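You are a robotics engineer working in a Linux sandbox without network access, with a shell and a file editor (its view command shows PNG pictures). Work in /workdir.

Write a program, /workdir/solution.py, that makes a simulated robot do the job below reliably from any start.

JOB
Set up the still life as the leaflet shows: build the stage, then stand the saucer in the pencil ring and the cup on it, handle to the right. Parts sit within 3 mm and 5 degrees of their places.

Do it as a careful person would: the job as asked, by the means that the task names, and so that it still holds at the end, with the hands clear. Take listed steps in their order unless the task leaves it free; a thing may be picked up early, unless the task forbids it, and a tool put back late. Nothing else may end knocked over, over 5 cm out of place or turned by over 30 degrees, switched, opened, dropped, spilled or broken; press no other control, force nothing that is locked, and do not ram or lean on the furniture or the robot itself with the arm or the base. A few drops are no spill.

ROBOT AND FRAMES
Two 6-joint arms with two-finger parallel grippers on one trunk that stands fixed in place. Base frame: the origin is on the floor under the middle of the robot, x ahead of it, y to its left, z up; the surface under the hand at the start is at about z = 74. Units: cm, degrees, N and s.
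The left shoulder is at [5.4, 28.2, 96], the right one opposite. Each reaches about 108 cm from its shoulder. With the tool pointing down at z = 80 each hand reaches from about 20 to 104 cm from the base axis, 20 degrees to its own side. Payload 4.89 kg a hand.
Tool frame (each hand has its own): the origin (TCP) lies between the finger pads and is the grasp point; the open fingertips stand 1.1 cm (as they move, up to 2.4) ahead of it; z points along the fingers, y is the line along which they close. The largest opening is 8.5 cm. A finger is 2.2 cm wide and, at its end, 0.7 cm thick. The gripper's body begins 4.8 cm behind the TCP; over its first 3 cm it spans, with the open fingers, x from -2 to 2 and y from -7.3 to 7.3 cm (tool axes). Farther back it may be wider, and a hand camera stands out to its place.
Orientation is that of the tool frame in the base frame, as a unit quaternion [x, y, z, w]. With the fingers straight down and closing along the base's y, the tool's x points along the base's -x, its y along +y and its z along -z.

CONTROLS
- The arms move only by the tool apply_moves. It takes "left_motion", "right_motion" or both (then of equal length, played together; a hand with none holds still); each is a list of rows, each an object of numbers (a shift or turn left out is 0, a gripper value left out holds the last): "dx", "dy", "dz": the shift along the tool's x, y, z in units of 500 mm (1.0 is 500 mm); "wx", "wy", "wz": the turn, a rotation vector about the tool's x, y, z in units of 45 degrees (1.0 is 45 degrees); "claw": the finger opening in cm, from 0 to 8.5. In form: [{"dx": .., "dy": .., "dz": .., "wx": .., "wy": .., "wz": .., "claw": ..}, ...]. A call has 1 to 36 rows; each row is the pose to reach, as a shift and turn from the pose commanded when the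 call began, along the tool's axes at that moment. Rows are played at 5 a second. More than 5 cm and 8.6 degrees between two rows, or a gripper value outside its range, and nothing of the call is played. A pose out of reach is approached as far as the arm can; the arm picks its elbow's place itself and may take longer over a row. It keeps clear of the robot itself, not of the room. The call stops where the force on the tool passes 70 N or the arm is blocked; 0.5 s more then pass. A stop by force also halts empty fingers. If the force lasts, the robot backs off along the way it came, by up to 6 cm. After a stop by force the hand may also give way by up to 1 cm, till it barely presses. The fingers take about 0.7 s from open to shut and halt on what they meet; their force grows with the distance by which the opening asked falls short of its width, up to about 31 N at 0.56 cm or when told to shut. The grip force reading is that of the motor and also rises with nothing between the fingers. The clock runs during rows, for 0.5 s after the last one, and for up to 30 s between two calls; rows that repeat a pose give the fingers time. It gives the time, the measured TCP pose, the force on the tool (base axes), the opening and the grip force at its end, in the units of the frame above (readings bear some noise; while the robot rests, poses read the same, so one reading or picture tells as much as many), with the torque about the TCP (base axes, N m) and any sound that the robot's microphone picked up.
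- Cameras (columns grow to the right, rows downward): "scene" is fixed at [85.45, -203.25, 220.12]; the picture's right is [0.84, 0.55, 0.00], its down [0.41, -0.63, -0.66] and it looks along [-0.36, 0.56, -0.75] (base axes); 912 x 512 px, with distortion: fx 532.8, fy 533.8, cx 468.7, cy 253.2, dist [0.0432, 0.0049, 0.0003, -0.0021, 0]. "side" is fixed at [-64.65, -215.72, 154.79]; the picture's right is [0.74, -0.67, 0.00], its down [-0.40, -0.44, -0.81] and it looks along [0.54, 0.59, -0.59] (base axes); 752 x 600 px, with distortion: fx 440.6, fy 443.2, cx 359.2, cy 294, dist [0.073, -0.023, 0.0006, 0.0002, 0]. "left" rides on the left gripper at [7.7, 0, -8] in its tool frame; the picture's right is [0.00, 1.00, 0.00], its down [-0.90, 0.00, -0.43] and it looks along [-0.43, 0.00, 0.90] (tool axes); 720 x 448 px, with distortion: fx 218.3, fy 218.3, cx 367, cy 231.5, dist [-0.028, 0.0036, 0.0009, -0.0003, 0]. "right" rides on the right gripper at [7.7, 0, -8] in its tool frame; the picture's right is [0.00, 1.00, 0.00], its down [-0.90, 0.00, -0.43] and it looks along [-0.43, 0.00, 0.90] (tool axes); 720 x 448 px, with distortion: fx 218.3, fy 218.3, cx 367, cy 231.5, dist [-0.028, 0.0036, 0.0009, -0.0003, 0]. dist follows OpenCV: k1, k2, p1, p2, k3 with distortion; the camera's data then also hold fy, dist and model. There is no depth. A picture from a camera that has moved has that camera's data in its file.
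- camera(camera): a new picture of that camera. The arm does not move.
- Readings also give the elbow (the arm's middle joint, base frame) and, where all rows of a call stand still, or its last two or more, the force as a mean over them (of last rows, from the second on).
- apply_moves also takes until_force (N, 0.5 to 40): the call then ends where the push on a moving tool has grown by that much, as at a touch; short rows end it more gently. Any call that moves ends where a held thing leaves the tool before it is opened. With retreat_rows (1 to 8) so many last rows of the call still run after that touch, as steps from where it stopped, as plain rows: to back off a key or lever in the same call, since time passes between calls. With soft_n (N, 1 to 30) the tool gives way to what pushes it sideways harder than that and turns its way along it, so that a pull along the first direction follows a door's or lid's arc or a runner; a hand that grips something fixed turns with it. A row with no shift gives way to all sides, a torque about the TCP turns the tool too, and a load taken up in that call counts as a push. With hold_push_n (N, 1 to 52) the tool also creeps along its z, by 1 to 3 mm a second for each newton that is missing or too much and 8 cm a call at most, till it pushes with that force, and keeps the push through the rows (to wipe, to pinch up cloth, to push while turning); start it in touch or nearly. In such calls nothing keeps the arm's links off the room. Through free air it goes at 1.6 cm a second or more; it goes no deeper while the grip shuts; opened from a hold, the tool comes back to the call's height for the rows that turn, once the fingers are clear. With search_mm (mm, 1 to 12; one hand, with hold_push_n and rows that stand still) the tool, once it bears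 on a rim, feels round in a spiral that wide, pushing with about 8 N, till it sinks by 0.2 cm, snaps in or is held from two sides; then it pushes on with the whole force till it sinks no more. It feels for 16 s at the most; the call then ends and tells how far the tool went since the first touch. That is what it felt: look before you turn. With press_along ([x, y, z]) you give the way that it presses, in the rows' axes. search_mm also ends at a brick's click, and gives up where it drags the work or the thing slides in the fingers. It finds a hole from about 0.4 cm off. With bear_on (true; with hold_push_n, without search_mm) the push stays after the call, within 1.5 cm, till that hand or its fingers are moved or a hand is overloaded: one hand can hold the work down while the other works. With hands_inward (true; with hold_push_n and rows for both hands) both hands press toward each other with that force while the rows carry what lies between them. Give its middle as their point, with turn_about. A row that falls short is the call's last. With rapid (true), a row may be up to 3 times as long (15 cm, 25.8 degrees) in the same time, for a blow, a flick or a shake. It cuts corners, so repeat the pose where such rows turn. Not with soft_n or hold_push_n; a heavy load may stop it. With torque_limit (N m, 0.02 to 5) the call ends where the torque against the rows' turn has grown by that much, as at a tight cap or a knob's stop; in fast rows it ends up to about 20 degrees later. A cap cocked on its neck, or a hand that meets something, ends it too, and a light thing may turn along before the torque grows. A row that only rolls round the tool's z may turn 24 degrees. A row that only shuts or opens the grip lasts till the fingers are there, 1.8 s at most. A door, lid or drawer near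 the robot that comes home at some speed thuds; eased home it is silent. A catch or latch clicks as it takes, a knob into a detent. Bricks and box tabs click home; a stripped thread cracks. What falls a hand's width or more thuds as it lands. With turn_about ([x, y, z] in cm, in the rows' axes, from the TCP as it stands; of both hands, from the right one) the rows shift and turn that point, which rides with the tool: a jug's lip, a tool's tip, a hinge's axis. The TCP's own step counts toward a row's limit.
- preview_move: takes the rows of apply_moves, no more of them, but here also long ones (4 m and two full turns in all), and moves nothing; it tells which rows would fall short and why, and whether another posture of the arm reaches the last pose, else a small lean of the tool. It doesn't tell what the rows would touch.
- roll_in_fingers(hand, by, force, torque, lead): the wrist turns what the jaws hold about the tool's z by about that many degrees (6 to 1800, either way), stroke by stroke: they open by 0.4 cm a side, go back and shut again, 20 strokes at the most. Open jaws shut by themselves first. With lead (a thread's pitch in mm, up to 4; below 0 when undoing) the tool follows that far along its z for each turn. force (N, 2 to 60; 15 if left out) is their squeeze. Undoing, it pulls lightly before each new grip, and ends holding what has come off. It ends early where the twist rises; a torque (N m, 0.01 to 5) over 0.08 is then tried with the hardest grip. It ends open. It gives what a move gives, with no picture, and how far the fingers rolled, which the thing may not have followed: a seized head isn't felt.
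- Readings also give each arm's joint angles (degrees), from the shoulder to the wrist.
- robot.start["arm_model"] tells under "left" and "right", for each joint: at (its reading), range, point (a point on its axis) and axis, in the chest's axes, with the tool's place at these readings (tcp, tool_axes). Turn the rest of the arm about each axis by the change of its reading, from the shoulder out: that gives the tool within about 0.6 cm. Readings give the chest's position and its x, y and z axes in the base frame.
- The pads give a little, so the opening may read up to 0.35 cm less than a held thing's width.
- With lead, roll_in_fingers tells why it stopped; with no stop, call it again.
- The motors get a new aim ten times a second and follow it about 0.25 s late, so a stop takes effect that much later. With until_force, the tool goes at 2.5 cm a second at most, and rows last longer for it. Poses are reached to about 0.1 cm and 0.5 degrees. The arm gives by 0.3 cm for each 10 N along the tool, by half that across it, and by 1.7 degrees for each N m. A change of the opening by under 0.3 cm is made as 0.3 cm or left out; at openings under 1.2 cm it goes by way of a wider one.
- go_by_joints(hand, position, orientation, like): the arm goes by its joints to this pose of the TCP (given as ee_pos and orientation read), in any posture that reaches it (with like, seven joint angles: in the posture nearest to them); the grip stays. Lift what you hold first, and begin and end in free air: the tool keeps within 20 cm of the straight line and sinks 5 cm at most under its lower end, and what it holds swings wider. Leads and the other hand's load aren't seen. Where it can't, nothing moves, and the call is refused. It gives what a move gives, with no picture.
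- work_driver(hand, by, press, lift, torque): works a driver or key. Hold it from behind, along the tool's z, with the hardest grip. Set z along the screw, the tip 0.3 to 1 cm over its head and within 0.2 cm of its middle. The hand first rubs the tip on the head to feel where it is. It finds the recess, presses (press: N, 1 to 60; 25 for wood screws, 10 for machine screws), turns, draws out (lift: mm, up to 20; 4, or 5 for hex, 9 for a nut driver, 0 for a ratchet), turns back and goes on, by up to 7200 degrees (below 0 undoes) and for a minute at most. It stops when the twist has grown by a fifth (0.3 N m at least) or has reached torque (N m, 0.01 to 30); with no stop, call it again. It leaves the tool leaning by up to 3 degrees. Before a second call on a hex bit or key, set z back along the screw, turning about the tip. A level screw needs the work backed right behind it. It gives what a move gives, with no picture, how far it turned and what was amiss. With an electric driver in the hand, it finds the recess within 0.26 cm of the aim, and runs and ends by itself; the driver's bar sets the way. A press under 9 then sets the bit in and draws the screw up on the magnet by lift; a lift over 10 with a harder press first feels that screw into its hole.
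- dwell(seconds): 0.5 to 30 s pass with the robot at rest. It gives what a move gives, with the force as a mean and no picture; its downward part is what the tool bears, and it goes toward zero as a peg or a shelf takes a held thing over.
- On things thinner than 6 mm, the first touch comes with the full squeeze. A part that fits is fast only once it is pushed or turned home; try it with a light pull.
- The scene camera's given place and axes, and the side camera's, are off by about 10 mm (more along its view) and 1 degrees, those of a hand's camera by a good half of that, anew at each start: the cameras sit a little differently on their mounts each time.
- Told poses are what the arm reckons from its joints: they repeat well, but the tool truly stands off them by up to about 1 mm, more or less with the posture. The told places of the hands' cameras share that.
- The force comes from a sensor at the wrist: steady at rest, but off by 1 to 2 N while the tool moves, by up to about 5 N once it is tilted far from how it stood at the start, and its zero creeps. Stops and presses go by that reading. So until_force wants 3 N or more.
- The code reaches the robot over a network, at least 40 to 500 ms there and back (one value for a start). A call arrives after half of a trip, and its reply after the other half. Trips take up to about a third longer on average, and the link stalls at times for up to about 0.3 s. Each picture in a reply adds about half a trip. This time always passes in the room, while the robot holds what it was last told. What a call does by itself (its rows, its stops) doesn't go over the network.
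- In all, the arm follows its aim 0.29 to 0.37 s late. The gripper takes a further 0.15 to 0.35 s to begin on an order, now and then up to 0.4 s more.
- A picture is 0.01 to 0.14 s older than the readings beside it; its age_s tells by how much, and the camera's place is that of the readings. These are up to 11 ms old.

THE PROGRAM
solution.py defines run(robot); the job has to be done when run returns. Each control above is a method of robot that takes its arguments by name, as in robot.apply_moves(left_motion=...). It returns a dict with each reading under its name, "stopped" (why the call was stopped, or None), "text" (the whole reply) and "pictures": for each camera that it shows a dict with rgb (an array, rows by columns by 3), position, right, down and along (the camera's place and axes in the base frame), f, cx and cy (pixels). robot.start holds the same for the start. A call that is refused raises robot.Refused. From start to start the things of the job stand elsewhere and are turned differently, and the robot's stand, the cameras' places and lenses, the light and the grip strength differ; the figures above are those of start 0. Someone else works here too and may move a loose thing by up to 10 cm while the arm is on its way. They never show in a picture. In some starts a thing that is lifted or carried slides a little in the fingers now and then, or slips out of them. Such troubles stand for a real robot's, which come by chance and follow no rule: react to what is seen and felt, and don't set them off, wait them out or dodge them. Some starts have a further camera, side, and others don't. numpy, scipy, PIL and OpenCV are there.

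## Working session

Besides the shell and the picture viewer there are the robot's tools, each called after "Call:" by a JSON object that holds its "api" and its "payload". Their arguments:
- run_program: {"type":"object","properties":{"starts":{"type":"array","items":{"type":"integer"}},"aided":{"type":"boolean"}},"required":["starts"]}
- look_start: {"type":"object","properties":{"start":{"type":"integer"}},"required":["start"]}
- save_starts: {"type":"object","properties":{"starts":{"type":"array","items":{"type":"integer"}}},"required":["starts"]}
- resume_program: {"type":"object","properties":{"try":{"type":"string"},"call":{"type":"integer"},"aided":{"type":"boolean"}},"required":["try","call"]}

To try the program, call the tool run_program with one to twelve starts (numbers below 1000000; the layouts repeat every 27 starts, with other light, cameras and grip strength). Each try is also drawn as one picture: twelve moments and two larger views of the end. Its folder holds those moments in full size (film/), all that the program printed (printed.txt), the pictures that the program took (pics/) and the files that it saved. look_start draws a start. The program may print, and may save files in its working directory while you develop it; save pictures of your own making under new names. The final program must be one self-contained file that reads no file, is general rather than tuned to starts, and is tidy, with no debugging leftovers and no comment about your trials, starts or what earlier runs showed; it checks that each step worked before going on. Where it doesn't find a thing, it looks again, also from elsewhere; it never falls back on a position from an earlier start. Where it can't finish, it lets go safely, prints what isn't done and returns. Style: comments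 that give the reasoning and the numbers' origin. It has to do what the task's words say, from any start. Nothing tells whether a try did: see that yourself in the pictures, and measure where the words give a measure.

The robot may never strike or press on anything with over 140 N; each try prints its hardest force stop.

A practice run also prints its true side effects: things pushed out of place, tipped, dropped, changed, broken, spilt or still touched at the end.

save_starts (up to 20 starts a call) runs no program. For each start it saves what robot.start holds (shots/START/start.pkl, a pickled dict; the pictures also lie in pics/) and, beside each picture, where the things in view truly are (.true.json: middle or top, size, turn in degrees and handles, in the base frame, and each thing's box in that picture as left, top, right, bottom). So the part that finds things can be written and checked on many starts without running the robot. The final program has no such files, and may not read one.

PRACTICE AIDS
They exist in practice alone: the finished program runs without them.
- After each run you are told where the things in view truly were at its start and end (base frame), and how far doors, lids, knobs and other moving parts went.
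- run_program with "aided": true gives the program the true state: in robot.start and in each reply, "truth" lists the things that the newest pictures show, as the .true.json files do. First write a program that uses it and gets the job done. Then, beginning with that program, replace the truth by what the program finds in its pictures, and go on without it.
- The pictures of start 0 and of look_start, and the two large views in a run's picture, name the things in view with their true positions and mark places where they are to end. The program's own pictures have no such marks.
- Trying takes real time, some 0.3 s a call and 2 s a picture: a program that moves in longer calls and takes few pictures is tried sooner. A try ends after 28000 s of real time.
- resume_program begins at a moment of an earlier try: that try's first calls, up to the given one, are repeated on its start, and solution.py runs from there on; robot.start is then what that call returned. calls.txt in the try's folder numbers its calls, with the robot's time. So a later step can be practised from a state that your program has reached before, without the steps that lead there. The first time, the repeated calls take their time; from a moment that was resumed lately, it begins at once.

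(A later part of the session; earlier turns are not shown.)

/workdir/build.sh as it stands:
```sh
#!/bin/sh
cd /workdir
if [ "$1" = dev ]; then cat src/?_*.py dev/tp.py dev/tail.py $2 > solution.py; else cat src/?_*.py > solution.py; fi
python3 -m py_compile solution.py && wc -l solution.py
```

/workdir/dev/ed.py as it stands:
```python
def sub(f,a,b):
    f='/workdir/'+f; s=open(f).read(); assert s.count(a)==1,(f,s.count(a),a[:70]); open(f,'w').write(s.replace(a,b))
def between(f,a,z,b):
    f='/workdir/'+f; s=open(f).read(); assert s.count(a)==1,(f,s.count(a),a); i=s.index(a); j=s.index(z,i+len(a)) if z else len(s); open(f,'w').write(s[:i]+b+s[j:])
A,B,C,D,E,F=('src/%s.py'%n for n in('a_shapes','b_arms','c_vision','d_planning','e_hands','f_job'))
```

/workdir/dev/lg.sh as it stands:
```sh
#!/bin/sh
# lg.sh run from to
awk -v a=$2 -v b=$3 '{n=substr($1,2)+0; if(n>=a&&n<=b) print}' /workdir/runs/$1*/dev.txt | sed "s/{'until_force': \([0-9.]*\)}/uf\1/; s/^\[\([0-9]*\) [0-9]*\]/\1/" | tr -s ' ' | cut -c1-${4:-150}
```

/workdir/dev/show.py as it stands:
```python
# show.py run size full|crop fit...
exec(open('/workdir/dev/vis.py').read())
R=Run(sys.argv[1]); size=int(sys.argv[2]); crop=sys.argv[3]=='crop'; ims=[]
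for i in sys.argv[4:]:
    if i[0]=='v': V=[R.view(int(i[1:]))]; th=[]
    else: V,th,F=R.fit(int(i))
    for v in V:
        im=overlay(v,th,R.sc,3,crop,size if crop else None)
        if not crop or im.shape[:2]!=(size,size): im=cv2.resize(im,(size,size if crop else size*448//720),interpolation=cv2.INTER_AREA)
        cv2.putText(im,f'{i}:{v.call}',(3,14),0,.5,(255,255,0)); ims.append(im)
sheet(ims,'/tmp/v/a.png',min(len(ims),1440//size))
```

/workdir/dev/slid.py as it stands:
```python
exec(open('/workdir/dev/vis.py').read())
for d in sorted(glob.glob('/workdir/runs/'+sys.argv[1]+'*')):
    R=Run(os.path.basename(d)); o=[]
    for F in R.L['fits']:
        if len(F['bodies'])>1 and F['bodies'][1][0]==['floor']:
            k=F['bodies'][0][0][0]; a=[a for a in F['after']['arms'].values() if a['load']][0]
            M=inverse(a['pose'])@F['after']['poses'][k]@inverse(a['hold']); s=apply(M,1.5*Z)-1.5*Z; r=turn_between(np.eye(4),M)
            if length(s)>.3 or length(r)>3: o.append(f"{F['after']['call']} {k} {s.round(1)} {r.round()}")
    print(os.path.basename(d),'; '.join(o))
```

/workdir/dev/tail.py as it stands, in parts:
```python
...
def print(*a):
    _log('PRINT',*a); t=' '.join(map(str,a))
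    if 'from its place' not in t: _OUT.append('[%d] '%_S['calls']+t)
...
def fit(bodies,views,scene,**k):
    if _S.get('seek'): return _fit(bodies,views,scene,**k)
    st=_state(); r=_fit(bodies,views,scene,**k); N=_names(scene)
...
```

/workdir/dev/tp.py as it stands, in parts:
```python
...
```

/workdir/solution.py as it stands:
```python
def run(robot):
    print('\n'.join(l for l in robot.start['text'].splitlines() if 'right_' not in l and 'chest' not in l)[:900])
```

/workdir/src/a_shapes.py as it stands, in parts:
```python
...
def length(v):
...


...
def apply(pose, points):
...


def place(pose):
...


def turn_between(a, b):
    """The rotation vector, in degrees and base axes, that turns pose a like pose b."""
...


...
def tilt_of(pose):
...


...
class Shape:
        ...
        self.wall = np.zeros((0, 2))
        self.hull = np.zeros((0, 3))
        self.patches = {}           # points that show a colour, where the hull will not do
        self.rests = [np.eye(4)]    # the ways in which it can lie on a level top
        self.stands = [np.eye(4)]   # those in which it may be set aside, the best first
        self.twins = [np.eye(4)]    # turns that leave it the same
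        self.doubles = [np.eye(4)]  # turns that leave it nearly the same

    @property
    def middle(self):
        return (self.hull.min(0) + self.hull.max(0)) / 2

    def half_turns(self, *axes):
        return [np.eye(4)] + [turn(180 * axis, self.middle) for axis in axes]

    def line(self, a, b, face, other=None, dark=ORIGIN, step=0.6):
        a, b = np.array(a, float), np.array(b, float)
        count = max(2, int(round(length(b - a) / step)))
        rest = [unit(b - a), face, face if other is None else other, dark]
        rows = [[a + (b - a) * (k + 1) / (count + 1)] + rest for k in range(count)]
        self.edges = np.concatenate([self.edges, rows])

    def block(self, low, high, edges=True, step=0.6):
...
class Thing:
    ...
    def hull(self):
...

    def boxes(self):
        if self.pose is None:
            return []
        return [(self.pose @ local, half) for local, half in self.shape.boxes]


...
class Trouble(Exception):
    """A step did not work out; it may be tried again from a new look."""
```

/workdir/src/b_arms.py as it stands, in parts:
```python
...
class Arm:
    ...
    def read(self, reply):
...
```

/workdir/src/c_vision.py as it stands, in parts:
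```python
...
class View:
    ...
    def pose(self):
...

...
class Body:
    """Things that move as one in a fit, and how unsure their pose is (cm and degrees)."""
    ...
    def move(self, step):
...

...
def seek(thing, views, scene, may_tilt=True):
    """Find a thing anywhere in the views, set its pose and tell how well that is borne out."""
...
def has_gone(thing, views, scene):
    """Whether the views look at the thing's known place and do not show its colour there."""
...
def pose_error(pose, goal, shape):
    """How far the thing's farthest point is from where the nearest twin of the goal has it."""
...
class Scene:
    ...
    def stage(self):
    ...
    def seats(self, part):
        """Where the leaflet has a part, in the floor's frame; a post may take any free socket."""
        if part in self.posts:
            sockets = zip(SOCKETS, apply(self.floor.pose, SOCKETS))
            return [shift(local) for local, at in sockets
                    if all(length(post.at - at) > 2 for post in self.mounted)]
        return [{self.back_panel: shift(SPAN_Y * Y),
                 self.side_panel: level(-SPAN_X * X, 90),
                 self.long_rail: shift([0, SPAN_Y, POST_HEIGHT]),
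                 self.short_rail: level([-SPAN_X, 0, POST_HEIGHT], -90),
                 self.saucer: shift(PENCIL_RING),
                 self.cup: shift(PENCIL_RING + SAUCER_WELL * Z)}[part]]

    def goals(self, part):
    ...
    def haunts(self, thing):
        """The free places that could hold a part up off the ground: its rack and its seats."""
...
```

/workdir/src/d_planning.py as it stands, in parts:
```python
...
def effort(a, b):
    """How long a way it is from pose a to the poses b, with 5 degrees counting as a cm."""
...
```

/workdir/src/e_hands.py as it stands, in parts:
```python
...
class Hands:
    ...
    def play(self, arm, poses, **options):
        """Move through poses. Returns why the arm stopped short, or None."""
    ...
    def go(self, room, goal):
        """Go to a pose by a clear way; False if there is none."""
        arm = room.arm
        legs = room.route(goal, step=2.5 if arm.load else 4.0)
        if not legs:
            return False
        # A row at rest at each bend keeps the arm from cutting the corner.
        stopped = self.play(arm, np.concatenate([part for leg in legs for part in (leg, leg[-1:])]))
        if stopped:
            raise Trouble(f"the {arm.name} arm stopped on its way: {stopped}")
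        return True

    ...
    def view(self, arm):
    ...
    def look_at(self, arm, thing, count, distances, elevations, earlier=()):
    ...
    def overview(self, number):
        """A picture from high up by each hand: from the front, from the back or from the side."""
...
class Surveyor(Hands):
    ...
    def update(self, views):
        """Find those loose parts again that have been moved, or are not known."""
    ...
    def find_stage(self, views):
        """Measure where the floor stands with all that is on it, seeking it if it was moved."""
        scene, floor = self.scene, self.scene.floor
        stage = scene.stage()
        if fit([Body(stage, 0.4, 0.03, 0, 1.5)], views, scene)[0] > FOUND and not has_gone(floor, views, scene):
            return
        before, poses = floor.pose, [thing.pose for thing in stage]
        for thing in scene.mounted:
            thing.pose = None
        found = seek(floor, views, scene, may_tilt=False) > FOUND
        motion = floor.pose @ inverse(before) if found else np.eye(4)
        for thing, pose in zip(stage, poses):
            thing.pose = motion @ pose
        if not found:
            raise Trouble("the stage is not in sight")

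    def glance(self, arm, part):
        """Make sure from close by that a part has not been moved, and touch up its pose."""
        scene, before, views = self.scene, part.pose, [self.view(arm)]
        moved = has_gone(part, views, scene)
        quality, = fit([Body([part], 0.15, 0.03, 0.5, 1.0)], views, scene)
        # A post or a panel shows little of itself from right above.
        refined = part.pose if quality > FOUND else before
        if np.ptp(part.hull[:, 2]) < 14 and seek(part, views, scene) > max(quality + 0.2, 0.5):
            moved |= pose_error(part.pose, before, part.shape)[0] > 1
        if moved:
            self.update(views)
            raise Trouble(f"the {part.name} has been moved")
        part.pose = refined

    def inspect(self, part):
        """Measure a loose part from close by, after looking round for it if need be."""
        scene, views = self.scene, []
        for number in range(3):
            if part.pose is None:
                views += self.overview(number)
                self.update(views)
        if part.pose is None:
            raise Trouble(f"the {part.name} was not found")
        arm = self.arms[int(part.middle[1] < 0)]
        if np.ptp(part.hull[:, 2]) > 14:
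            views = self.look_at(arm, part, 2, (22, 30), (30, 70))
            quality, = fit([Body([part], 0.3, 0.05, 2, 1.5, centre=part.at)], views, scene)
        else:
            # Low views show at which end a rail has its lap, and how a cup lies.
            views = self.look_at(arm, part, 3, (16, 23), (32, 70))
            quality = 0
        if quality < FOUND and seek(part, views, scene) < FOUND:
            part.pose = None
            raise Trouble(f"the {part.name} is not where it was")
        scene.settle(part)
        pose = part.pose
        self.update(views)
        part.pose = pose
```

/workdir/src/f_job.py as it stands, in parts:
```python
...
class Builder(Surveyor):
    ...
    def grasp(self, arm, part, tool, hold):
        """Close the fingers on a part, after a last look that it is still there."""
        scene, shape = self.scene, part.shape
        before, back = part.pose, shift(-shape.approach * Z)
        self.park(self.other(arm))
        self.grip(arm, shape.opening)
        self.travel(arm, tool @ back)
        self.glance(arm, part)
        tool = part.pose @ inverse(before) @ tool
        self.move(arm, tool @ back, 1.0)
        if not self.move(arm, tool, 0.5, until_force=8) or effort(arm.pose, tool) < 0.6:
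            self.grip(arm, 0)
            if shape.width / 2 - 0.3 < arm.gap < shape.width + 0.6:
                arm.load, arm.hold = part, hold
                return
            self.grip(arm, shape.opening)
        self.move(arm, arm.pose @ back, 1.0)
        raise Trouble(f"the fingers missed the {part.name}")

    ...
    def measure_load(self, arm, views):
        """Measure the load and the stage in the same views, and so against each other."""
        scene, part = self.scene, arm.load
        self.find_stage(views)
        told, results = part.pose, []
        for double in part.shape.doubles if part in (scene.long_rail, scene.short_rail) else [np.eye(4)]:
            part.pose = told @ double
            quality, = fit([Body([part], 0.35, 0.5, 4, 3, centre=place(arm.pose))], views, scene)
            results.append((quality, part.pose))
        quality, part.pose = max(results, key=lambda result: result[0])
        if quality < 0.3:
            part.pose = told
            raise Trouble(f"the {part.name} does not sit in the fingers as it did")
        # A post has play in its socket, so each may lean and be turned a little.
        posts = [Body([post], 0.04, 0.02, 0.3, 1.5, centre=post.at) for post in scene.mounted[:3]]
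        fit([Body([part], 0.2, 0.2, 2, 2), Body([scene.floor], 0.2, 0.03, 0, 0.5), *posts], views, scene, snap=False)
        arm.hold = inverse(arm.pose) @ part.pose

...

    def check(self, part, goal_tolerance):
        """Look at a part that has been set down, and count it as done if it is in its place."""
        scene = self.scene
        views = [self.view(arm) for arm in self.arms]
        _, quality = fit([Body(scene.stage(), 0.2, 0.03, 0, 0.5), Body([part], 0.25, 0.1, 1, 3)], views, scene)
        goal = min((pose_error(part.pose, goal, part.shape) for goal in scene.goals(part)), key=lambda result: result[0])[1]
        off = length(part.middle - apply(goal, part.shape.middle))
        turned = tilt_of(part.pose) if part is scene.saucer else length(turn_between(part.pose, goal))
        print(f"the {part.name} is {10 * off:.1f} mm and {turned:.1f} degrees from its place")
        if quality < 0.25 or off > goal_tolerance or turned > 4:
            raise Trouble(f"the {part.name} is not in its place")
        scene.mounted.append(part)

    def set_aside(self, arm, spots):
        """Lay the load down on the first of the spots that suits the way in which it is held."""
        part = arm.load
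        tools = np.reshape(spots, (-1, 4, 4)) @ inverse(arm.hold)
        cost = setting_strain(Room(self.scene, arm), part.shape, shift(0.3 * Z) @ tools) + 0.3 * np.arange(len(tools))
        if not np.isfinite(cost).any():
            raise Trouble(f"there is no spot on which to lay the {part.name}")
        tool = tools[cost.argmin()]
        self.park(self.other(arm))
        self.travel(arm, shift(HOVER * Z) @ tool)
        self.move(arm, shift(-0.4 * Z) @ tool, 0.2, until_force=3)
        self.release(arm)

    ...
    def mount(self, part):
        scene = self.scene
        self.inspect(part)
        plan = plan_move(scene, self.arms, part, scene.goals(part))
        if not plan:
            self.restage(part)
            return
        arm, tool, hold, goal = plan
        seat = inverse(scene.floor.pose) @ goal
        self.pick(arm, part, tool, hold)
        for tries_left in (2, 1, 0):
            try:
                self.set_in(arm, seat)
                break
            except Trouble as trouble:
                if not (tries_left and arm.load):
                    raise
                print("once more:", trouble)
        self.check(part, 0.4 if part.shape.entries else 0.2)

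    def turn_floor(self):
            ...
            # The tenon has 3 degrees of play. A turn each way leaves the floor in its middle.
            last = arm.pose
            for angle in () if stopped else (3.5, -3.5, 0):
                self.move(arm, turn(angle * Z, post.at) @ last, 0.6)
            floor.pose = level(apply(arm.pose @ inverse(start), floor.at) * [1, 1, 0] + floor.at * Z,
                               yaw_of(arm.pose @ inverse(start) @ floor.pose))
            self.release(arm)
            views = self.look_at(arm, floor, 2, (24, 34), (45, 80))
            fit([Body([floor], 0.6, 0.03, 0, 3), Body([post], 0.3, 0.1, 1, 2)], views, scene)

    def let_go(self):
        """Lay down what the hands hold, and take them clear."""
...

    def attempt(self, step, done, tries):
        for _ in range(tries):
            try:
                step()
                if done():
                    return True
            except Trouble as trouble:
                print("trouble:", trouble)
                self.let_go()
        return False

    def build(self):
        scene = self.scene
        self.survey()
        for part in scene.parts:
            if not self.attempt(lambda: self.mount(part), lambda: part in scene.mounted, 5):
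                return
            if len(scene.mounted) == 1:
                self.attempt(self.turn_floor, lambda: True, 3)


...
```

Call:
{"api": "resume_program", "payload": {"try": "012_start12", "call": 111}}

```text
start 12: the program ran to its end; ended at 269 s after 0 calls; force stops 0; side effects: stage post1 is still touched; picture: runs/013_start12/film.png
truly, at the start (base frame, cm): stage floor middle [73.0, -6.1, 76.2], turned 98.0 degrees; grooved post middle [92.0, 35.0, 84.9], turned -90.0 degrees; grooved post middle [92.0, 28.0, 84.9], turned -90.0 degrees; grooved post middle [92.0, 21.0, 84.9], turned -90.0 degrees; orange back panel middle [94.8, -35.0, 82.6], turned -90.0 degrees; black side panel middle [77.0, 15.7, 82.6], turned 0.0 degrees; long cap rail middle [82.2, -31.8, 75.9], turned 98.0 degrees; short cap rail middle [73.2, 26.0, 75.9], turned 135.0 degrees; small saucer middle [65.0, -29.0, 75.9], turned 174.0 degrees; small coffee cup middle [68.5, -49.3, 76.3], turned 161.0 degrees; still life work board middle [82.0, -4.0, 75.7], turned -90.0 degrees
truly, at the end (base frame, cm): stage floor middle [76.5, -3.1, 76.2], turned -91.0 degrees; grooved post middle [93.4, 33.2, 84.9], turned -91.0 degrees; grooved post middle [93.6, 25.9, 85.0], turned -91.0 degrees; grooved post middle [84.1, -13.0, 84.9], turned 88.0 degrees; orange back panel middle [95.2, -36.8, 82.6], turned -91.0 degrees; black side panel middle [78.1, 14.0, 82.6], turned -1.0 degrees; long cap rail middle [82.6, -33.4, 75.9], turned 97.0 degrees; short cap rail middle [74.4, 24.5, 75.9], turned 134.0 degrees; small saucer middle [65.0, -29.9, 75.8], turned 162.0 degrees; small coffee cup middle [67.9, -50.5, 76.1], turned 145.0 degrees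; still life leaflet middle [113.2, 34.4, 87.3], turned -90.0 degrees; still life work board middle [82.8, -5.6, 75.7], turned -91.0 degrees; green painting t-shirt middle [111.2, -3.7, 78.4], its own corners (two of the hem, then the upper outer ends) [[101.8, -4.5, 74.3], [112.2, -1.8, 74.2], [103.1, -16.6, 75.2], [104.3, 2.2, 74.1]], the middle of its top edge [122.2, -6.9, 74.4], 12% lying open
clock: 269.4
left_ee_pos: [91.18, 26.63, 94.12]
left_orientation: [-0.667, 0.681, 0.101, 0.285]
left_wrist_force: [-9.3, 19.3, 31.7]
left_mean force: [-9.4, 19.01, 31.85]
left_ft_torque: [0.04, -0.93, 0.1]
left_finger_gap: 4.12
left_gripper_force: 1.3
left_joint angles: [10.2, 54.9, 0.0, 47.6, 113.3, 123.6, 95.7]
left_elbow: [40.09, 35.1, 120.41]
left joints allow a turn about the tool's z of: [270.0, -80.0]
```

```bash
cd /workdir; python3 - <<'EOF'
exec(open('/workdir/dev/ed.py').read())
between(E,"        stopped = self.play(arm, np.concatenate([part for leg","        return True","""        poses = np.concatenate([[arm.pose]] + [part for leg in legs for part in (leg, leg[-1:])])
        stopped = self.play(arm, poses[1:])
        if stopped:
            self.move(arm, poses[max(effort(arm.pose, poses).argmin() - 2, 0)], 1.0)
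            raise Trouble(f"the {arm.name} arm stopped on its way: {stopped}")
""")
between(E,"    def glance(self, arm, part):","    def inspect",'''    def review(self):
        """Look over the bench anew; the board is loose, and what is on it goes along with it."""
        scene, views = self.scene, self.overview(1) + self.overview(0)
        riders = [thing for thing in (scene.floor, *scene.parts) if thing.pose is not None
                  and thing.hull[:, 2].min() > scene.board.at[2] - 0.5]
        fit([Body([scene.board, *riders], 0.7, 0, 0, 0.7)], views, scene)
        self.update(views)

    def glance(self, arm, part):
        """Make sure from close by that a lying part has not been moved, and touch up its pose."""
        scene, before, middle, views = self.scene, part.pose, part.middle, [self.view(arm)]
        gone = has_gone(part, views, scene)
        quality, = fit([Body([part], 0.15, 0.03, 0.5, 1.0)], views, scene)
        refined = part.pose if quality > FOUND else before
        elsewhere = seek(part, views, scene) > max(quality + 0.2, 0.5)
        if gone or elsewhere and length(part.middle - middle) > 1.5:
            part.pose = None
            raise Trouble(f"the {part.name} has been moved")
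        part.pose = refined

''')
sub(E,"""        if np.ptp(part.hull[:, 2]) > 14:
""","""        if part.is_tall:
            errors = (pose_error(part.pose, pose, part.shape) for pose in scene.haunts(part))
            part.pose = next((pose for error, pose in errors if error < 3), part.pose)
""")
sub(A,"""    def boxes(self):
""","""    @property
    def is_tall(self):
        \"\"\"Whether it stands on end, which it does only where something holds it.\"\"\"
        return np.ptp(self.hull[:, 2]) > 14

    def boxes(self):
""")
sub(F,"""        self.glance(arm, part)
""","""        if not part.is_tall:
            self.glance(arm, part)
""")
sub(F,"scene, shape = self.scene, part.shape\n        before, back","shape = part.shape\n        before, back")
sub(E,"Body(stage, 0.4, 0.03, 0, 1.5)","Body(stage, 0.4, 0, 0, 1.5)")
sub(F,"Body([scene.floor], 0.2, 0.03, 0, 0.5)","Body([scene.floor], 0.2, 0, 0, 0.5)")
sub(F,"Body([floor], 0.6, 0.03, 0, 3)","Body([floor], 0.6, 0, 0, 3)")
between(F,"    def check(self, part, goal_tolerance):","    def set_aside",'''    def misplaced(self, parts, views):
        """Measure parts against the floor, and return those that are not in their places."""
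        scene, wrong = self.scene, []
        rest = [thing for thing in scene.stage() if thing not in parts]
        bodies = [Body([part], 0.25, 0.1, 1, 3) for part in parts] + [Body(rest, 0.2, 0, 0, 0.5)]
        for part, quality in zip(parts, fit(bodies, views, scene)):
            goal = min(scene.goals(part), key=lambda goal: effort(goal, part.pose))
            off = part.middle - apply(goal, part.shape.middle)
            turned = tilt_of(part.pose) if part is scene.saucer else length(turn_between(part.pose, goal))
            print(f"the {part.name} is {10 * length(off[:2]):.1f} mm aside, {10 * off[2]:.1f} mm up "
                  f"and {turned:.1f} degrees from its place")
            # The job allows 3 mm and 5 degrees. Heights are measured less well than the rest.
            if quality < LIKELY or length(off * [1, 1, 0.7]) > 0.25 or turned > 4:
                wrong.append(part)
        return wrong

    def check(self, arm, part):
        """Look at a part that has been set down, and count it as done if it is in its place."""
        if part.shape.entries:
            views = [self.view(each) for each in self.arms]
        else:
            views = self.look_at(arm, part, 2, (18, 26), (35, 70))
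        if self.misplaced([part], views):
            raise Trouble(f"the {part.name} is not in its place")
        self.scene.mounted.append(part)

''')
sub(C,"if all(length(post.at - at) > 2 for post in self.mounted)]","if all(length(post.at - at) > 2 for post in self.mounted if post is not part)]")
sub(F,"self.check(part, 0.4 if part.shape.entries else 0.2)","self.check(arm, part)")
between(F,"    def attempt(self","    def build",'''    def attempt(self, step, done, tries):
        """Repeat a step until it is done, with empty hands and a new look after any trouble."""
        troubled = False
        for _ in range(tries):
            try:
                if troubled:
                    self.let_go()
                    self.review()
                troubled = False
                step()
                if done():
                    return True
            except Trouble as trouble:
                print("trouble:", trouble)
                troubled = True
        return False

''')
sub(F,"part in scene.mounted, 5)","part in scene.mounted, 8)")
EOF
./build.sh dev
```

```text
2156 solution.py
```

Call:
{"api": "run_program", "payload": {"starts": [2,4,5,6,7,9,11,12,13,15,16,17], "aided": true}}

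```text
start 2: the program ran to its end; ended at 810 s after 334 calls; force stops 0; side effects: none; picture: runs/014_start2/film.png
truly, at the start (base frame, cm): stage floor middle [84.8, 10.2, 76.2], turned 95.0 degrees; grooved post middle [86.1, 51.5, 84.9], turned -86.0 degrees; grooved post middle [86.6, 44.5, 84.9], turned -86.0 degrees; grooved post middle [87.2, 37.5, 84.9], turned -86.0 degrees; orange back panel middle [94.1, -18.1, 82.6], turned -86.0 degrees; black side panel middle [72.6, 31.2, 82.6], turned 4.0 degrees; long cap rail middle [86.8, -23.2, 75.9], turned -106.0 degrees; short cap rail middle [65.9, 44.5, 75.9], turned -11.0 degrees; small saucer middle [67.3, -12.0, 76.2], turned -153.0 degrees; small coffee cup middle [70.7, -29.8, 77.8], turned -65.0 degrees; still life work board middle [79.1, 11.9, 75.7], turned -86.0 degrees
truly, at the end (base frame, cm): stage floor middle [70.3, 11.1, 76.2], turned -86.0 degrees; grooved post middle [61.8, 20.3, 84.9], turned -85.0 degrees; grooved post middle [77.3, 21.5, 84.9], turned -86.0 degrees; grooved post middle [78.8, 2.0, 84.9], turned 94.0 degrees; orange back panel middle [78.1, 11.7, 84.6], turned -86.0 degrees; black side panel middle [69.6, 20.9, 84.6], turned 4.0 degrees; long cap rail middle [78.1, 11.8, 92.9], turned -86.0 degrees; short cap rail middle [69.5, 21.0, 92.9], turned -86.0 degrees; small saucer middle [69.2, 10.6, 78.2], turned -148.0 degrees; small coffee cup middle [69.2, 9.4, 80.2], turned -88.0 degrees
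[334] the still life is set up
calls 334 pics 91 cpu 43

start 4: the program ran to its end; ended at 982 s after 378 calls; force stops 0; side effects: none; picture: runs/014_start4/film.png
truly, at the start (base frame, cm): stage floor middle [86.6, 12.0, 76.2], turned 14.0 degrees; grooved post middle [91.8, 48.3, 84.9], turned -90.0 degrees; grooved post middle [91.8, 41.3, 84.9], turned -90.0 degrees; grooved post middle [91.8, 34.3, 84.9], turned -90.0 degrees; orange back panel middle [94.7, -21.7, 82.6], turned -90.0 degrees; black side panel middle [76.8, 29.0, 82.6], turned 0.0 degrees; long cap rail middle [87.4, -20.7, 75.9], turned -90.0 degrees; short cap rail middle [70.9, 42.5, 75.9], turned 144.0 degrees; small saucer middle [66.5, -9.6, 76.2], turned 178.0 degrees; small coffee cup middle [68.8, -26.5, 77.8], turned -148.0 degrees; still life work board middle [81.8, 9.3, 75.7], turned -90.0 degrees
truly, at the end (base frame, cm): stage floor middle [72.7, 10.8, 76.2], turned -90.0 degrees; grooved post middle [80.5, 1.0, 84.9], turned -90.0 degrees; grooved post middle [64.9, 20.6, 84.9], turned -90.0 degrees; grooved post middle [80.5, 20.6, 84.9], turned 180.0 degrees; orange back panel middle [80.4, 10.7, 84.6], turned -90.0 degrees; black side panel middle [72.7, 20.6, 84.6], turned 0.0 degrees; long cap rail middle [80.5, 10.8, 92.9], turned -90.0 degrees; short cap rail middle [72.6, 20.7, 92.9], turned -90.0 degrees; small saucer middle [71.4, 10.4, 78.2], turned 174.0 degrees; small coffee cup middle [71.5, 9.2, 80.2], turned -92.0 degrees
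[237] trouble: the long cap rail is not in its place
[378] the still life is set up
calls 378 pics 104 cpu 50

start 5: the program ran to its end; ended at 855 s after 347 calls; force stops 0; side effects: none; picture: runs/014_start5/film.png
truly, at the start (base frame, cm): stage floor middle [75.6, 1.5, 76.2], turned -167.0 degrees; grooved post middle [90.8, 40.8, 84.9], turned -90.0 degrees; grooved post middle [90.9, 33.8, 84.9], turned -90.0 degrees; grooved post middle [91.0, 26.8, 84.9], turned -90.0 degrees; orange back panel middle [94.2, -29.2, 82.6], turned -90.0 degrees; black side panel middle [76.0, 21.4, 82.6], turned 0.0 degrees; long cap rail middle [85.8, -30.0, 75.9], turned -108.0 degrees; short cap rail middle [96.2, 27.0, 75.9], turned -10.0 degrees; small saucer middle [70.0, -20.9, 76.2], turned -118.0 degrees; small coffee cup middle [72.5, -40.2, 77.8], turned 139.0 degrees
truly, at the end (base frame, cm): stage floor middle [74.9, 2.9, 76.2], turned -90.0 degrees; grooved post middle [82.8, -6.9, 84.9], turned -90.0 degrees; grooved post middle [82.7, 12.7, 84.9], turned -90.0 degrees; grooved post middle [67.1, 12.7, 84.9], turned 0.0 degrees; orange back panel middle [82.8, 2.9, 84.6], turned -90.0 degrees; black side panel middle [75.0, 12.7, 84.6], turned 0.0 degrees; long cap rail middle [82.8, 2.9, 92.9], turned -90.0 degrees; short cap rail middle [74.9, 12.8, 92.9], turned -90.0 degrees; small saucer middle [73.8, 2.3, 78.2], turned -121.0 degrees; small coffee cup middle [73.8, 1.2, 80.2], turned -90.0 degrees
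[347] the still life is set up
calls 347 pics 91 cpu 42

start 6: the program ran to its end; ended at 879 s after 349 calls; force stops 0; side effects: none; picture: runs/014_start6/film.png
truly, at the start (base frame, cm): stage floor middle [80.7, 0.2, 76.2], turned -85.0 degrees; grooved post middle [86.9, 39.8, 84.9], turned -85.0 degrees; grooved post middle [87.5, 32.9, 84.9], turned -85.0 degrees; grooved post middle [88.1, 25.9, 84.9], turned -85.0 degrees; orange back panel middle [95.4, -29.7, 82.6], turned -85.0 degrees; black side panel middle [73.6, 19.4, 82.6], turned 5.0 degrees; long cap rail middle [88.1, -29.3, 75.9], turned -85.0 degrees; short cap rail middle [69.8, 29.4, 75.9], turned 44.0 degrees; small saucer middle [72.4, -19.8, 76.2], turned -179.0 degrees; small coffee cup middle [72.2, -33.9, 77.8], turned 120.0 degrees; still life work board middle [80.2, 0.2, 75.7], turned -85.0 degrees
truly, at the end (base frame, cm): stage floor middle [74.0, 1.8, 76.2], turned -87.0 degrees; grooved post middle [82.4, -7.6, 84.9], turned -87.0 degrees; grooved post middle [81.3, 12.1, 84.9], turned -87.0 degrees; grooved post middle [65.7, 11.2, 84.9], turned -88.0 degrees; orange back panel middle [81.9, 2.2, 84.6], turned -87.0 degrees; black side panel middle [73.5, 11.6, 84.6], turned 3.0 degrees; long cap rail middle [81.9, 2.2, 92.9], turned -87.0 degrees; short cap rail middle [73.4, 11.7, 92.9], turned -87.0 degrees; small saucer middle [72.9, 1.3, 78.2], turned -174.0 degrees; small coffee cup middle [73.0, 0.0, 80.2], turned -87.0 degrees
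[200] once more: the black side panel does not go home
[349] the still life is set up
calls 349 pics 94 cpu 45

start 7: the program ran to its end; ended at 836 s after 333 calls; force stops 0; side effects: none; picture: runs/014_start7/film.png
truly, at the start (base frame, cm): stage floor middle [71.6, -5.8, 76.2], turned -7.0 degrees; grooved post middle [92.3, 37.5, 84.9], turned -90.0 degrees; grooved post middle [92.2, 30.5, 84.9], turned -90.0 degrees; grooved post middle [92.2, 23.5, 84.9], turned -90.0 degrees; orange back panel middle [94.6, -32.5, 82.6], turned -90.0 degrees; black side panel middle [77.2, 18.4, 82.6], turned 0.0 degrees; long cap rail middle [87.4, -31.4, 75.9], turned -90.0 degrees; short cap rail middle [69.4, 32.6, 75.9], turned 59.0 degrees; small saucer middle [74.9, -23.9, 76.2], turned -90.0 degrees; small coffee cup middle [68.5, -43.2, 77.8], turned -87.0 degrees; still life work board middle [82.1, -1.4, 75.7], turned -90.0 degrees; stretcher work board middle [89.0, 12.0, 65.1], turned -90.0 degrees
truly, at the end (base frame, cm): stage floor middle [75.2, -0.3, 76.2], turned -90.0 degrees; grooved post middle [67.4, 9.4, 84.9], turned -90.0 degrees; grooved post middle [83.0, 9.5, 84.9], turned -89.0 degrees; grooved post middle [83.0, -10.1, 84.9], turned 179.0 degrees; orange back panel middle [83.1, -0.3, 84.6], turned -90.0 degrees; black side panel middle [75.2, 9.4, 84.6], turned 0.0 degrees; long cap rail middle [83.1, -0.4, 92.9], turned -90.0 degrees; short cap rail middle [75.2, 9.5, 92.9], turned -90.0 degrees; small saucer middle [74.0, -0.8, 78.2], turned -89.0 degrees; small coffee cup middle [74.0, -2.0, 80.2], turned -90.0 degrees
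[333] the still life is set up
calls 333 pics 91 cpu 46

start 9: the program ran to its end; ended at 924 s after 390 calls; force stops 0; side effects: none; picture: runs/014_start9/film.png
truly, at the start (base frame, cm): stage floor middle [87.9, 6.9, 76.2], turned 78.0 degrees; grooved post middle [90.7, 41.4, 84.9], turned -90.0 degrees; grooved post middle [90.7, 34.4, 84.9], turned -90.0 degrees; grooved post middle [90.7, 27.4, 84.9], turned -90.0 degrees; orange back panel middle [93.5, -28.6, 82.6], turned -90.0 degrees; black side panel middle [75.7, 22.1, 82.6], turned 0.0 degrees; long cap rail middle [86.3, -27.6, 75.9], turned -90.0 degrees; short cap rail middle [73.4, 39.9, 75.9], turned -127.0 degrees; small saucer middle [73.8, -20.1, 76.2], turned -90.0 degrees; small coffee cup middle [69.8, -36.7, 77.8], turned -116.0 degrees; still life work board middle [80.7, 2.4, 75.7], turned -90.0 degrees
truly, at the end (base frame, cm): stage floor middle [74.2, 2.7, 76.2], turned -91.0 degrees; grooved post middle [66.6, 12.6, 84.9], turned -91.0 degrees; grooved post middle [82.2, 12.4, 84.9], turned -91.0 degrees; grooved post middle [81.9, -7.2, 84.9], turned 89.0 degrees; orange back panel middle [82.1, 2.6, 84.6], turned -91.0 degrees; black side panel middle [74.4, 12.5, 84.6], turned -1.0 degrees; long cap rail middle [82.0, 2.5, 92.9], turned -91.0 degrees; short cap rail middle [74.3, 12.5, 92.9], turned -91.0 degrees; small saucer middle [73.0, 2.1, 78.2], turned -87.0 degrees; small coffee cup middle [72.9, 1.1, 80.2], turned -93.0 degrees
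[123] trouble: the post has slipped out of the fingers
[141] trouble: the post is not where it was
[390] the still life is set up
calls 390 pics 111 cpu 57

start 11: the program ran to its end; ended at 858 s after 342 calls; force stops 0; side effects: none; picture: runs/014_start11/film.png
truly, at the start (base frame, cm): stage floor middle [73.9, -4.1, 76.2], turned 31.0 degrees; grooved post middle [92.0, 35.0, 84.9], turned -90.0 degrees; grooved post middle [92.0, 28.0, 84.9], turned -90.0 degrees; grooved post middle [92.0, 21.0, 84.9], turned -90.0 degrees; orange back panel middle [94.7, -35.0, 82.6], turned -90.0 degrees; black side panel middle [77.0, 15.7, 82.6], turned 0.0 degrees; long cap rail middle [82.4, -31.4, 75.9], turned 89.0 degrees; short cap rail middle [83.8, 32.4, 75.9], turned -19.0 degrees; small saucer middle [71.4, -26.9, 76.2], turned 11.0 degrees; small coffee cup middle [78.2, -53.3, 76.1], turned -172.0 degrees; still life work board middle [82.0, -4.0, 75.7], turned -90.0 degrees
truly, at the end (base frame, cm): stage floor middle [77.5, -4.2, 76.2], turned -91.0 degrees; grooved post middle [85.5, 5.5, 84.9], turned -91.0 degrees; grooved post middle [69.9, 5.7, 84.9], turned -91.0 degrees; grooved post middle [85.1, -14.1, 84.9], turned 179.0 degrees; orange back panel middle [85.4, -4.3, 84.6], turned -91.0 degrees; black side panel middle [77.7, 5.6, 84.6], turned 0.0 degrees; long cap rail middle [85.3, -4.3, 92.9], turned -91.0 degrees; short cap rail middle [77.6, 5.6, 92.9], turned -91.0 degrees; small saucer middle [76.2, -4.7, 78.2], turned 17.0 degrees; small coffee cup middle [76.3, -5.9, 80.2], turned -91.0 degrees
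[299] restage cup
[342] the still life is set up
calls 342 pics 95 cpu 51

start 12: the program ran to its end; ended at 840 s after 342 calls; force stops 0; side effects: none; picture: runs/014_start12/film.png
truly, at the start (base frame, cm): stage floor middle [73.0, -6.1, 76.2], turned 98.0 degrees; grooved post middle [92.0, 35.0, 84.9], turned -90.0 degrees; grooved post middle [92.0, 28.0, 84.9], turned -90.0 degrees; grooved post middle [92.0, 21.0, 84.9], turned -90.0 degrees; orange back panel middle [94.8, -35.0, 82.6], turned -90.0 degrees; black side panel middle [77.0, 15.7, 82.6], turned 0.0 degrees; long cap rail middle [82.2, -31.8, 75.9], turned 98.0 degrees; short cap rail middle [73.2, 26.0, 75.9], turned 135.0 degrees; small saucer middle [65.0, -29.0, 75.9], turned 174.0 degrees; small coffee cup middle [68.5, -49.3, 76.3], turned 161.0 degrees; still life work board middle [82.0, -4.0, 75.7], turned -90.0 degrees
truly, at the end (base frame, cm): stage floor middle [76.9, -3.8, 76.2], turned -90.0 degrees; grooved post middle [69.2, 6.1, 84.9], turned -91.0 degrees; grooved post middle [84.8, 6.0, 84.9], turned -90.0 degrees; grooved post middle [84.7, -13.6, 84.9], turned 89.0 degrees; orange back panel middle [84.8, -3.8, 84.6], turned -91.0 degrees; black side panel middle [77.1, 6.0, 84.6], turned 0.0 degrees; long cap rail middle [84.8, -3.9, 92.9], turned -90.0 degrees; short cap rail middle [77.0, 6.1, 92.9], turned -90.0 degrees; small saucer middle [75.7, -4.3, 78.2], turned 39.0 degrees; small coffee cup middle [75.6, -5.5, 80.2], turned -89.0 degrees
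[342] the still life is set up
calls 342 pics 91 cpu 45

start 13: the program ran to its end; ended at 776 s after 343 calls; force stops 0; side effects: none; picture: runs/014_start13/film.png
truly, at the start (base frame, cm): stage floor middle [74.0, 2.6, 76.2], turned 74.0 degrees; grooved post middle [90.5, 42.8, 84.9], turned -92.0 degrees; grooved post middle [90.2, 35.8, 84.9], turned -92.0 degrees; grooved post middle [89.9, 28.8, 84.9], turned -92.0 degrees; orange back panel middle [90.2, -27.3, 82.6], turned -92.0 degrees; black side panel middle [74.6, 24.2, 82.6], turned -2.0 degrees; long cap rail middle [101.1, -33.1, 74.7], turned 84.0 degrees; short cap rail middle [85.1, 27.9, 75.9], turned 177.0 degrees; small saucer middle [76.0, -19.7, 76.2], turned 96.0 degrees; small coffee cup middle [69.7, -38.4, 77.8], turned -51.0 degrees
truly, at the end (base frame, cm): stage floor middle [75.9, 2.9, 76.2], turned -93.0 degrees; grooved post middle [68.6, 13.1, 84.9], turned -93.0 degrees; grooved post middle [84.2, 12.3, 84.9], turned -93.0 degrees; grooved post middle [83.2, -7.3, 84.9], turned 88.0 degrees; orange back panel middle [83.6, 2.5, 84.6], turned -93.0 degrees; black side panel middle [76.4, 12.7, 84.6], turned -3.0 degrees; long cap rail middle [83.6, 2.5, 92.9], turned -93.0 degrees; short cap rail middle [76.3, 12.8, 92.9], turned -93.0 degrees; small saucer middle [74.7, 2.5, 78.2], turned 95.0 degrees; small coffee cup middle [74.6, 1.3, 80.2], turned -94.0 degrees
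[343] the still life is set up
calls 343 pics 91 cpu 44

start 15: the program ran to its end; ended at 802 s after 333 calls; force stops 0; side effects: none; picture: runs/014_start15/film.png
truly, at the start (base frame, cm): stage floor middle [71.9, 4.9, 76.2], turned -85.0 degrees; grooved post middle [92.0, 40.0, 84.9], turned -90.0 degrees; grooved post middle [92.0, 33.0, 84.9], turned -90.0 degrees; grooved post middle [92.0, 26.0, 84.9], turned -90.0 degrees; orange back panel middle [94.7, -30.0, 82.6], turned -90.0 degrees; black side panel middle [77.0, 20.7, 82.6], turned 0.0 degrees; long cap rail middle [88.9, -31.3, 75.9], turned -88.0 degrees; short cap rail middle [75.7, 41.0, 75.9], turned 177.0 degrees; small saucer middle [75.0, -21.5, 76.2], turned -90.0 degrees; small coffee cup middle [74.3, -45.0, 76.6], turned -158.0 degrees; still life work board middle [82.0, 1.0, 75.7], turned -90.0 degrees
truly, at the end (base frame, cm): stage floor middle [75.3, 1.2, 76.2], turned -91.0 degrees; grooved post middle [82.9, -8.8, 84.9], turned -91.0 degrees; grooved post middle [67.7, 11.2, 84.9], turned -92.0 degrees; grooved post middle [83.2, 10.9, 84.9], turned -90.0 degrees; orange back panel middle [83.1, 1.1, 84.6], turned -91.0 degrees; black side panel middle [75.4, 11.0, 84.6], turned -1.0 degrees; long cap rail middle [83.1, 1.0, 92.9], turned -91.0 degrees; short cap rail middle [75.4, 11.1, 92.9], turned -91.0 degrees; small saucer middle [74.1, 0.8, 78.2], turned -87.0 degrees; small coffee cup middle [74.1, -0.4, 80.2], turned -91.0 degrees
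[333] the still life is set up
calls 333 pics 91 cpu 43

start 16: the program ran to its end; ended at 903 s after 335 calls; force stops 0; side effects: none; picture: runs/014_start16/film.png
truly, at the start (base frame, cm): stage floor middle [79.5, 2.2, 76.2], turned -168.0 degrees; grooved post middle [91.6, 42.2, 84.9], turned -86.0 degrees; grooved post middle [92.0, 35.3, 84.9], turned -86.0 degrees; grooved post middle [92.5, 28.3, 84.9], turned -86.0 degrees; orange back panel middle [99.1, -27.4, 82.6], turned -86.0 degrees; black side panel middle [77.9, 22.0, 82.6], turned 4.0 degrees; long cap rail middle [88.0, -39.7, 75.9], turned 104.0 degrees; short cap rail middle [80.4, 38.5, 75.9], turned -180.0 degrees; small saucer middle [78.8, -20.3, 76.2], turned -86.0 degrees; small coffee cup middle [73.7, -33.3, 77.8], turned 48.0 degrees
truly, at the end (base frame, cm): stage floor middle [74.9, 1.9, 76.2], turned -88.0 degrees; grooved post middle [83.1, -7.6, 84.9], turned -88.0 degrees; grooved post middle [82.3, 12.0, 84.9], turned -88.0 degrees; grooved post middle [66.7, 11.4, 84.9], turned 2.0 degrees; orange back panel middle [82.7, 2.2, 84.6], turned -88.0 degrees; black side panel middle [74.6, 11.7, 84.6], turned 2.0 degrees; long cap rail middle [82.7, 2.2, 92.9], turned -88.0 degrees; short cap rail middle [74.5, 11.8, 92.9], turned -88.0 degrees; small saucer middle [73.7, 1.4, 78.2], turned -92.0 degrees; small coffee cup middle [73.7, 0.1, 80.2], turned -88.0 degrees
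[335] the still life is set up
calls 335 pics 91 cpu 50

start 17: the program ran to its end; ended at 1001 s after 374 calls; force stops 0; side effects: none; picture: runs/014_start17/film.png
truly, at the start (base frame, cm): stage floor middle [84.2, 2.8, 76.2], turned 140.0 degrees; grooved post middle [89.0, 39.0, 84.9], turned -87.0 degrees; grooved post middle [89.3, 32.0, 84.9], turned -87.0 degrees; grooved post middle [89.6, 25.0, 84.9], turned -87.0 degrees; orange back panel middle [94.9, -30.8, 82.6], turned -87.0 degrees; black side panel middle [74.9, 19.1, 82.6], turned 3.0 degrees; long cap rail middle [87.6, -30.2, 75.9], turned -87.0 degrees; short cap rail middle [77.1, 39.7, 75.9], turned 38.0 degrees; small saucer middle [66.0, -23.1, 76.2], turned -68.0 degrees; small coffee cup middle [80.7, -35.2, 77.8], turned 174.0 degrees
truly, at the end (base frame, cm): stage floor middle [77.5, 4.1, 76.2], turned -72.0 degrees; grooved post middle [67.1, 11.0, 84.9], turned -72.0 degrees; grooved post middle [81.9, 15.9, 84.9], turned -72.0 degrees; grooved post middle [88.0, -2.8, 84.9], turned 18.0 degrees; orange back panel middle [76.2, 4.4, 77.4], turned -20.0 degrees; black side panel middle [74.9, 19.0, 82.6], turned 3.0 degrees; long cap rail middle [87.6, -30.1, 75.9], turned -87.0 degrees; short cap rail middle [77.1, 39.8, 75.9], turned 38.0 degrees; small saucer middle [66.0, -23.1, 76.2], turned -68.0 degrees; small coffee cup middle [80.7, -35.2, 77.8], turned 174.0 degrees
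[81] once more: the post does not go home
[208] once more: the orange back panel does not go home
[214] once more: the orange back panel does not sit in the fingers as it did
[215] trouble: there is no clear way for the right arm
[240] trouble: the orange back panel was not found
[262] trouble: the orange back panel was not found
[284] trouble: the orange back panel was not found
[306] trouble: the orange back panel was not found
[328] trouble: the orange back panel was not found
[350] trouble: the orange back panel was not found
[372] trouble: the orange back panel was not found
[374] not in place: orange back panel, black side panel, long cap rail, short cap rail, saucer, cup
calls 374 pics 122 cpu 52
```

```bash
cd /workdir; dev/lg.sh 014_start17 50 116 135 | grep -v " 4 4.0\| 4 0 " | sed 's/stopped in row \([0-9]*\).*/STOP \1/; s/ T \[[^]]*\]//'; echo; dev/lg.sh 014_start17 180 218 135 | sed 's/stopped in row \([0-9]*\).*/STOP \1/'; python3 dev/slid.py 014 | grep '\['
```

```text
53 l 16 uf8 [89.69 25.05 90.66] F [0. 0.2 0.2] gap 4.03 
55 l 9 uf30 [89.71 25.05 94.14] F [ 0.4 -0.2 -0.6] gap 2.4 
62 fit#30 [58, 61, 62] [0.78] floor err [0.01 0.04 0.04] [-0. -0. -0.4]
62 fit#31 [58, 61, 62] [0.67] post0 err [-0.02 0.09 0.02] [ 1.1 -0.4 1.3]
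62 fit#32 [58, 61, 62] [0.66 0.78] post0 err [-0.03 0.09 -0. ] [ 1.2 -0.4 1.3] floor err [0.02 0.04 0.04] [-0. -0. -0.4]
64 aligned [-0.03 -0.03 -0.03] at [71.7 3.25 77.54]
65 l 9 uf4 [71.73 3.24 92.49] F [0.5 0.5 0.5] gap 2.4 STOP 8
68 aligned [ 0.02 0.04 -0.04] at [71.69 3.11 77.54]
69 l 9 uf4 [71.84 3.12 92.68] F [0.3 0.2 0.3] gap 2.4 STOP 7
71 aligned [ 0.01 0. -0.05] at [71.83 3.19 77.54]
72 l 9 uf4 [71.94 3.23 92.68] F [0.2 0. 0.3] gap 2.4 STOP 7
74 aligned [ 0.02 0.05 -0.09] at [71.79 3.35 77.54]
75 l 9 uf4 [71.92 3.37 92.67] F [ 0. -0.5 0.5] gap 2.4 STOP 6
77 aligned [-0.01 -0.02 0.04] at [71.62 3.36 77.54]
78 l 9 uf4 [71.72 3.44 92.45] F [-0.1 -0.6 -0.1] gap 2.4 
79 l 6 uf15 [71.85 3.4 91.78] F [ 0.4 0.4 -0.1] gap 2.4 
80 l 13 uf8 [71.81 3.36 91.52] F [0.2 0.3 0.6] gap 2.4 STOP 8
81 PRINT once more: the post does not go home
87 fit#33 [84, 86, 87] [0.81] floor err [0.02 0.08 0.04] [-0. -0. -0.4]
87 fit#34 [84, 86, 87] [0.62] post0 err [ 0.02 0. -0.02] [-0. -0.5 0.4]
87 fit#35 [84, 86, 87] [0.6 0.81] post0 err [ 0. 0.02 -0.04] [ 0. -0.5 0.2] floor err [0.02 0.08 0.04] [-0. -0. -0.4]
88 aligned [ 0.02 0.06 -0.01] at [71.7 3.28 77.54]
89 l 9 uf4 [71.81 3.32 92.39] F [0.6 0.7 0.4] gap 2.4 
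90 l 5 uf15 [71.75 3.4 91.86] F [1.8 1.5 0.1] gap 2.4 
91 l 13 uf8 [71.79 3.43 91.19] F [0. 0. 0.9] gap 2.4 STOP 12
95 fit#36 [94, 95] [0.56 0.83] post0 err [0.01 0.09 0.01] [-0. -0.1 0.2] floor err [0.04 0.1 0.04] [-0. -0. -0.4]
95 PRINT the post is 0.2 mm aside, 0.7 mm up and 0.4 degrees from its place
95 === turn floor
95 grasp right [71.7 3.29 90.61] z [ 0. -0. -1.] x [-0.76 0.65 -0. ] skew 0
100 r 16 uf8 [71.7 3.32 90.65] F [ 0.6 0.4 -0.4] gap 4.03 
112 fit#37 [110, 112] [0.84 0.42] floor err [0.04 0.06 0.04] [-0. 0. 0.5] post0 err [-0.05 -0.02 -0.01] [ 0.1 0.8 -0.6]
112 === mount post

183 fit#49 [180, 182, 183] [0.74] floor err [0.17 0.1 0.04] [-0. -0. 0.6]
183 fit#50 [180, 182, 183] [0.62] orange err [-0.09 0.12 0.24] [0.5 0.5 0.6]
183 fit#51 [180, 182, 183] [0.61 0.85 0.68 0.65 0.61] orange err [-0.07 0.09 0.26] [0.5 0.5 0.6] floor err [0.18 0.09 0.04] [-0. -0. 0.
190 aligned [0.02 0.01 0.03] at [83.34 -7.74 92.58]
191 r 9 uf4 [ 82.94 -0.24 108.35] F [-1.4 1. 1.3] T [-0.25 -0.21 -0.09] gap 0.38 STOP 6
197 aligned [-0.05 -0.03 -0.04] at [83.4 -7.74 92.58]
198 r 9 uf4 [ 83.07 -0.18 108.28] F [-1.3 0.7 1.3] T [-0.15 -0.2 -0.09] gap 0.38 STOP 7
201 aligned [ 0.02 -0.01 0.01] at [83.28 -7.74 92.58]
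202 r 9 uf4 [ 82.94 -0.37 107.99] F [-1.4 0.7 1. ] T [-0.16 -0.2 -0.08] gap 0.38 
203 aligned [-0.02 0.02 0.03] at [82.46 10.25 92.58]
204 r 9 uf4 [ 82.97 -0.65 107.25] F [-1.7 0.3 4.7] T [ 0.14 -0.2 -0.09] gap 0.38 
205 r 9 uf15 [ 82.9 0.31 107.16] F [-1.4 -3. 7.5] T [ 0.19 -0.22 -0.1 ] gap 0.38 
206 r 30 uf20 [82.95 0.06 93.91] F [-0.6 -6.3 14.7] T [ 0.01 -0.1 -0.13] gap 0.38 
207 r 16 uf8 [83.04 -0.11 93.76] F [-0.9 -0.2 1.8] T [-0.12 -0.13 -0.09] gap 0.38 STOP 7
208 PRINT once more: the orange back panel does not go home
214 fit#52 [211, 213, 214] [0.14] floor err [-1.85 -2.69 0.04] [ -0. -0. -15.2]
214 seek#53 stage floor [211, 213, 214] 0.66 floor err [ 0.16 0.08 -0.01] [-0. 0. 0.1]
214 fit#54 [211, 213, 214] [0.14] orange err [ 0.33 -5.7 -2.74] [-2.8 -0.5 -0.2]
214 PRINT once more: the orange back panel does not sit in the fingers as it did
215 PRINT trouble: there is no clear way for the right arm
216 r 36 uf4 [ 82.99 0.48 100.41] F [-1.3 0.9 1.3] T [-0.23 -0.21 -0.09] gap 0.38 
217 r 36 uf4 [83.01 0.38 92.27] F [-1.5 0.1 1.4] T [-0.22 -0.24 -0.12] gap 0.38 STOP 29
218 r 4 2.4 [82.92 0.37 92.29] F [-1.4 0.2 1.6] T [-0.09 -0.21 -0.1 ] gap 2.4 Traceback (most recent call last):
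  File "/workdir/dev/slid.py", line 6, in <module>
    k=F['bodies'][0][0][0]; a=[a for a in F['after']['arms'].values() if a['load']][0]
                              ~~~~~~~~~~~~~~~~~~~~~~~~~~~~~~~~~~~~~~~~~~~~~~~~~~~~~^^^
IndexError: list index out of range
```

```bash
cd /workdir; python3 dev/show.py 014_start17 480 crop 32 51; sed -i "s/if len(F\['bodies'\])>1 and/if any(a['load'] for a in F['after']['arms'].values()) and len(F['bodies'])>1 and/" dev/slid.py;  python3 dev/slid.py 014 | grep '\['
```

```text
014_start11 250 short [0.  0.1 0.3] [ 0. -1.  0.]; 282 saucer [-0.   0.4  0.2] [ 1. -1.  2.]; 331 cup [0.1 0.1 0.2] [-1. -1. -5.]
014_start12 102 post1 [ 0.3  0.  -0.2] [ 0. -0.  1.]; 231 long [-0.4  0.   0.1] [-1. -0.  0.]; 296 saucer [ 0.2 -0.4  0.2] [-1.  2.  0.]; 330 cup [-0.1 -0.3  0.2] [ 3. -2.  2.]
014_start13 102 post1 [0.1 0.  0.3] [ 0. -0.  0.]; 225 long [0.  0.1 0.6] [ 7. -0. -1.]; 292 saucer [-0.   0.3  0.1] [-0.  0. -1.]
014_start15 289 saucer [0.1 0.2 0.3] [-0.  0.  1.]
014_start16 152 orange [-0.2  0.   0.3] [-0.  1.  0.]
014_start17 62 post0 [0.1 0.1 0.6] [-0. -1. -2.]; 183 orange [-0.4 -0.   0.8] [ 1.  0. -0.]
014_start4 184 black [-0.1 -0.4 -0.1] [-1.  0.  0.]; 337 saucer [-0.   0.3  0.2] [ 0.  0. -1.]
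014_start5 270 short [0.  0.1 0.2] [-5.  0. -0.]
014_start6 207 black [-0.2  0.   1.1] [-0.  0. -0.]
014_start7 290 saucer [0.1 0.3 0.7] [-3.  0.  1.]
```

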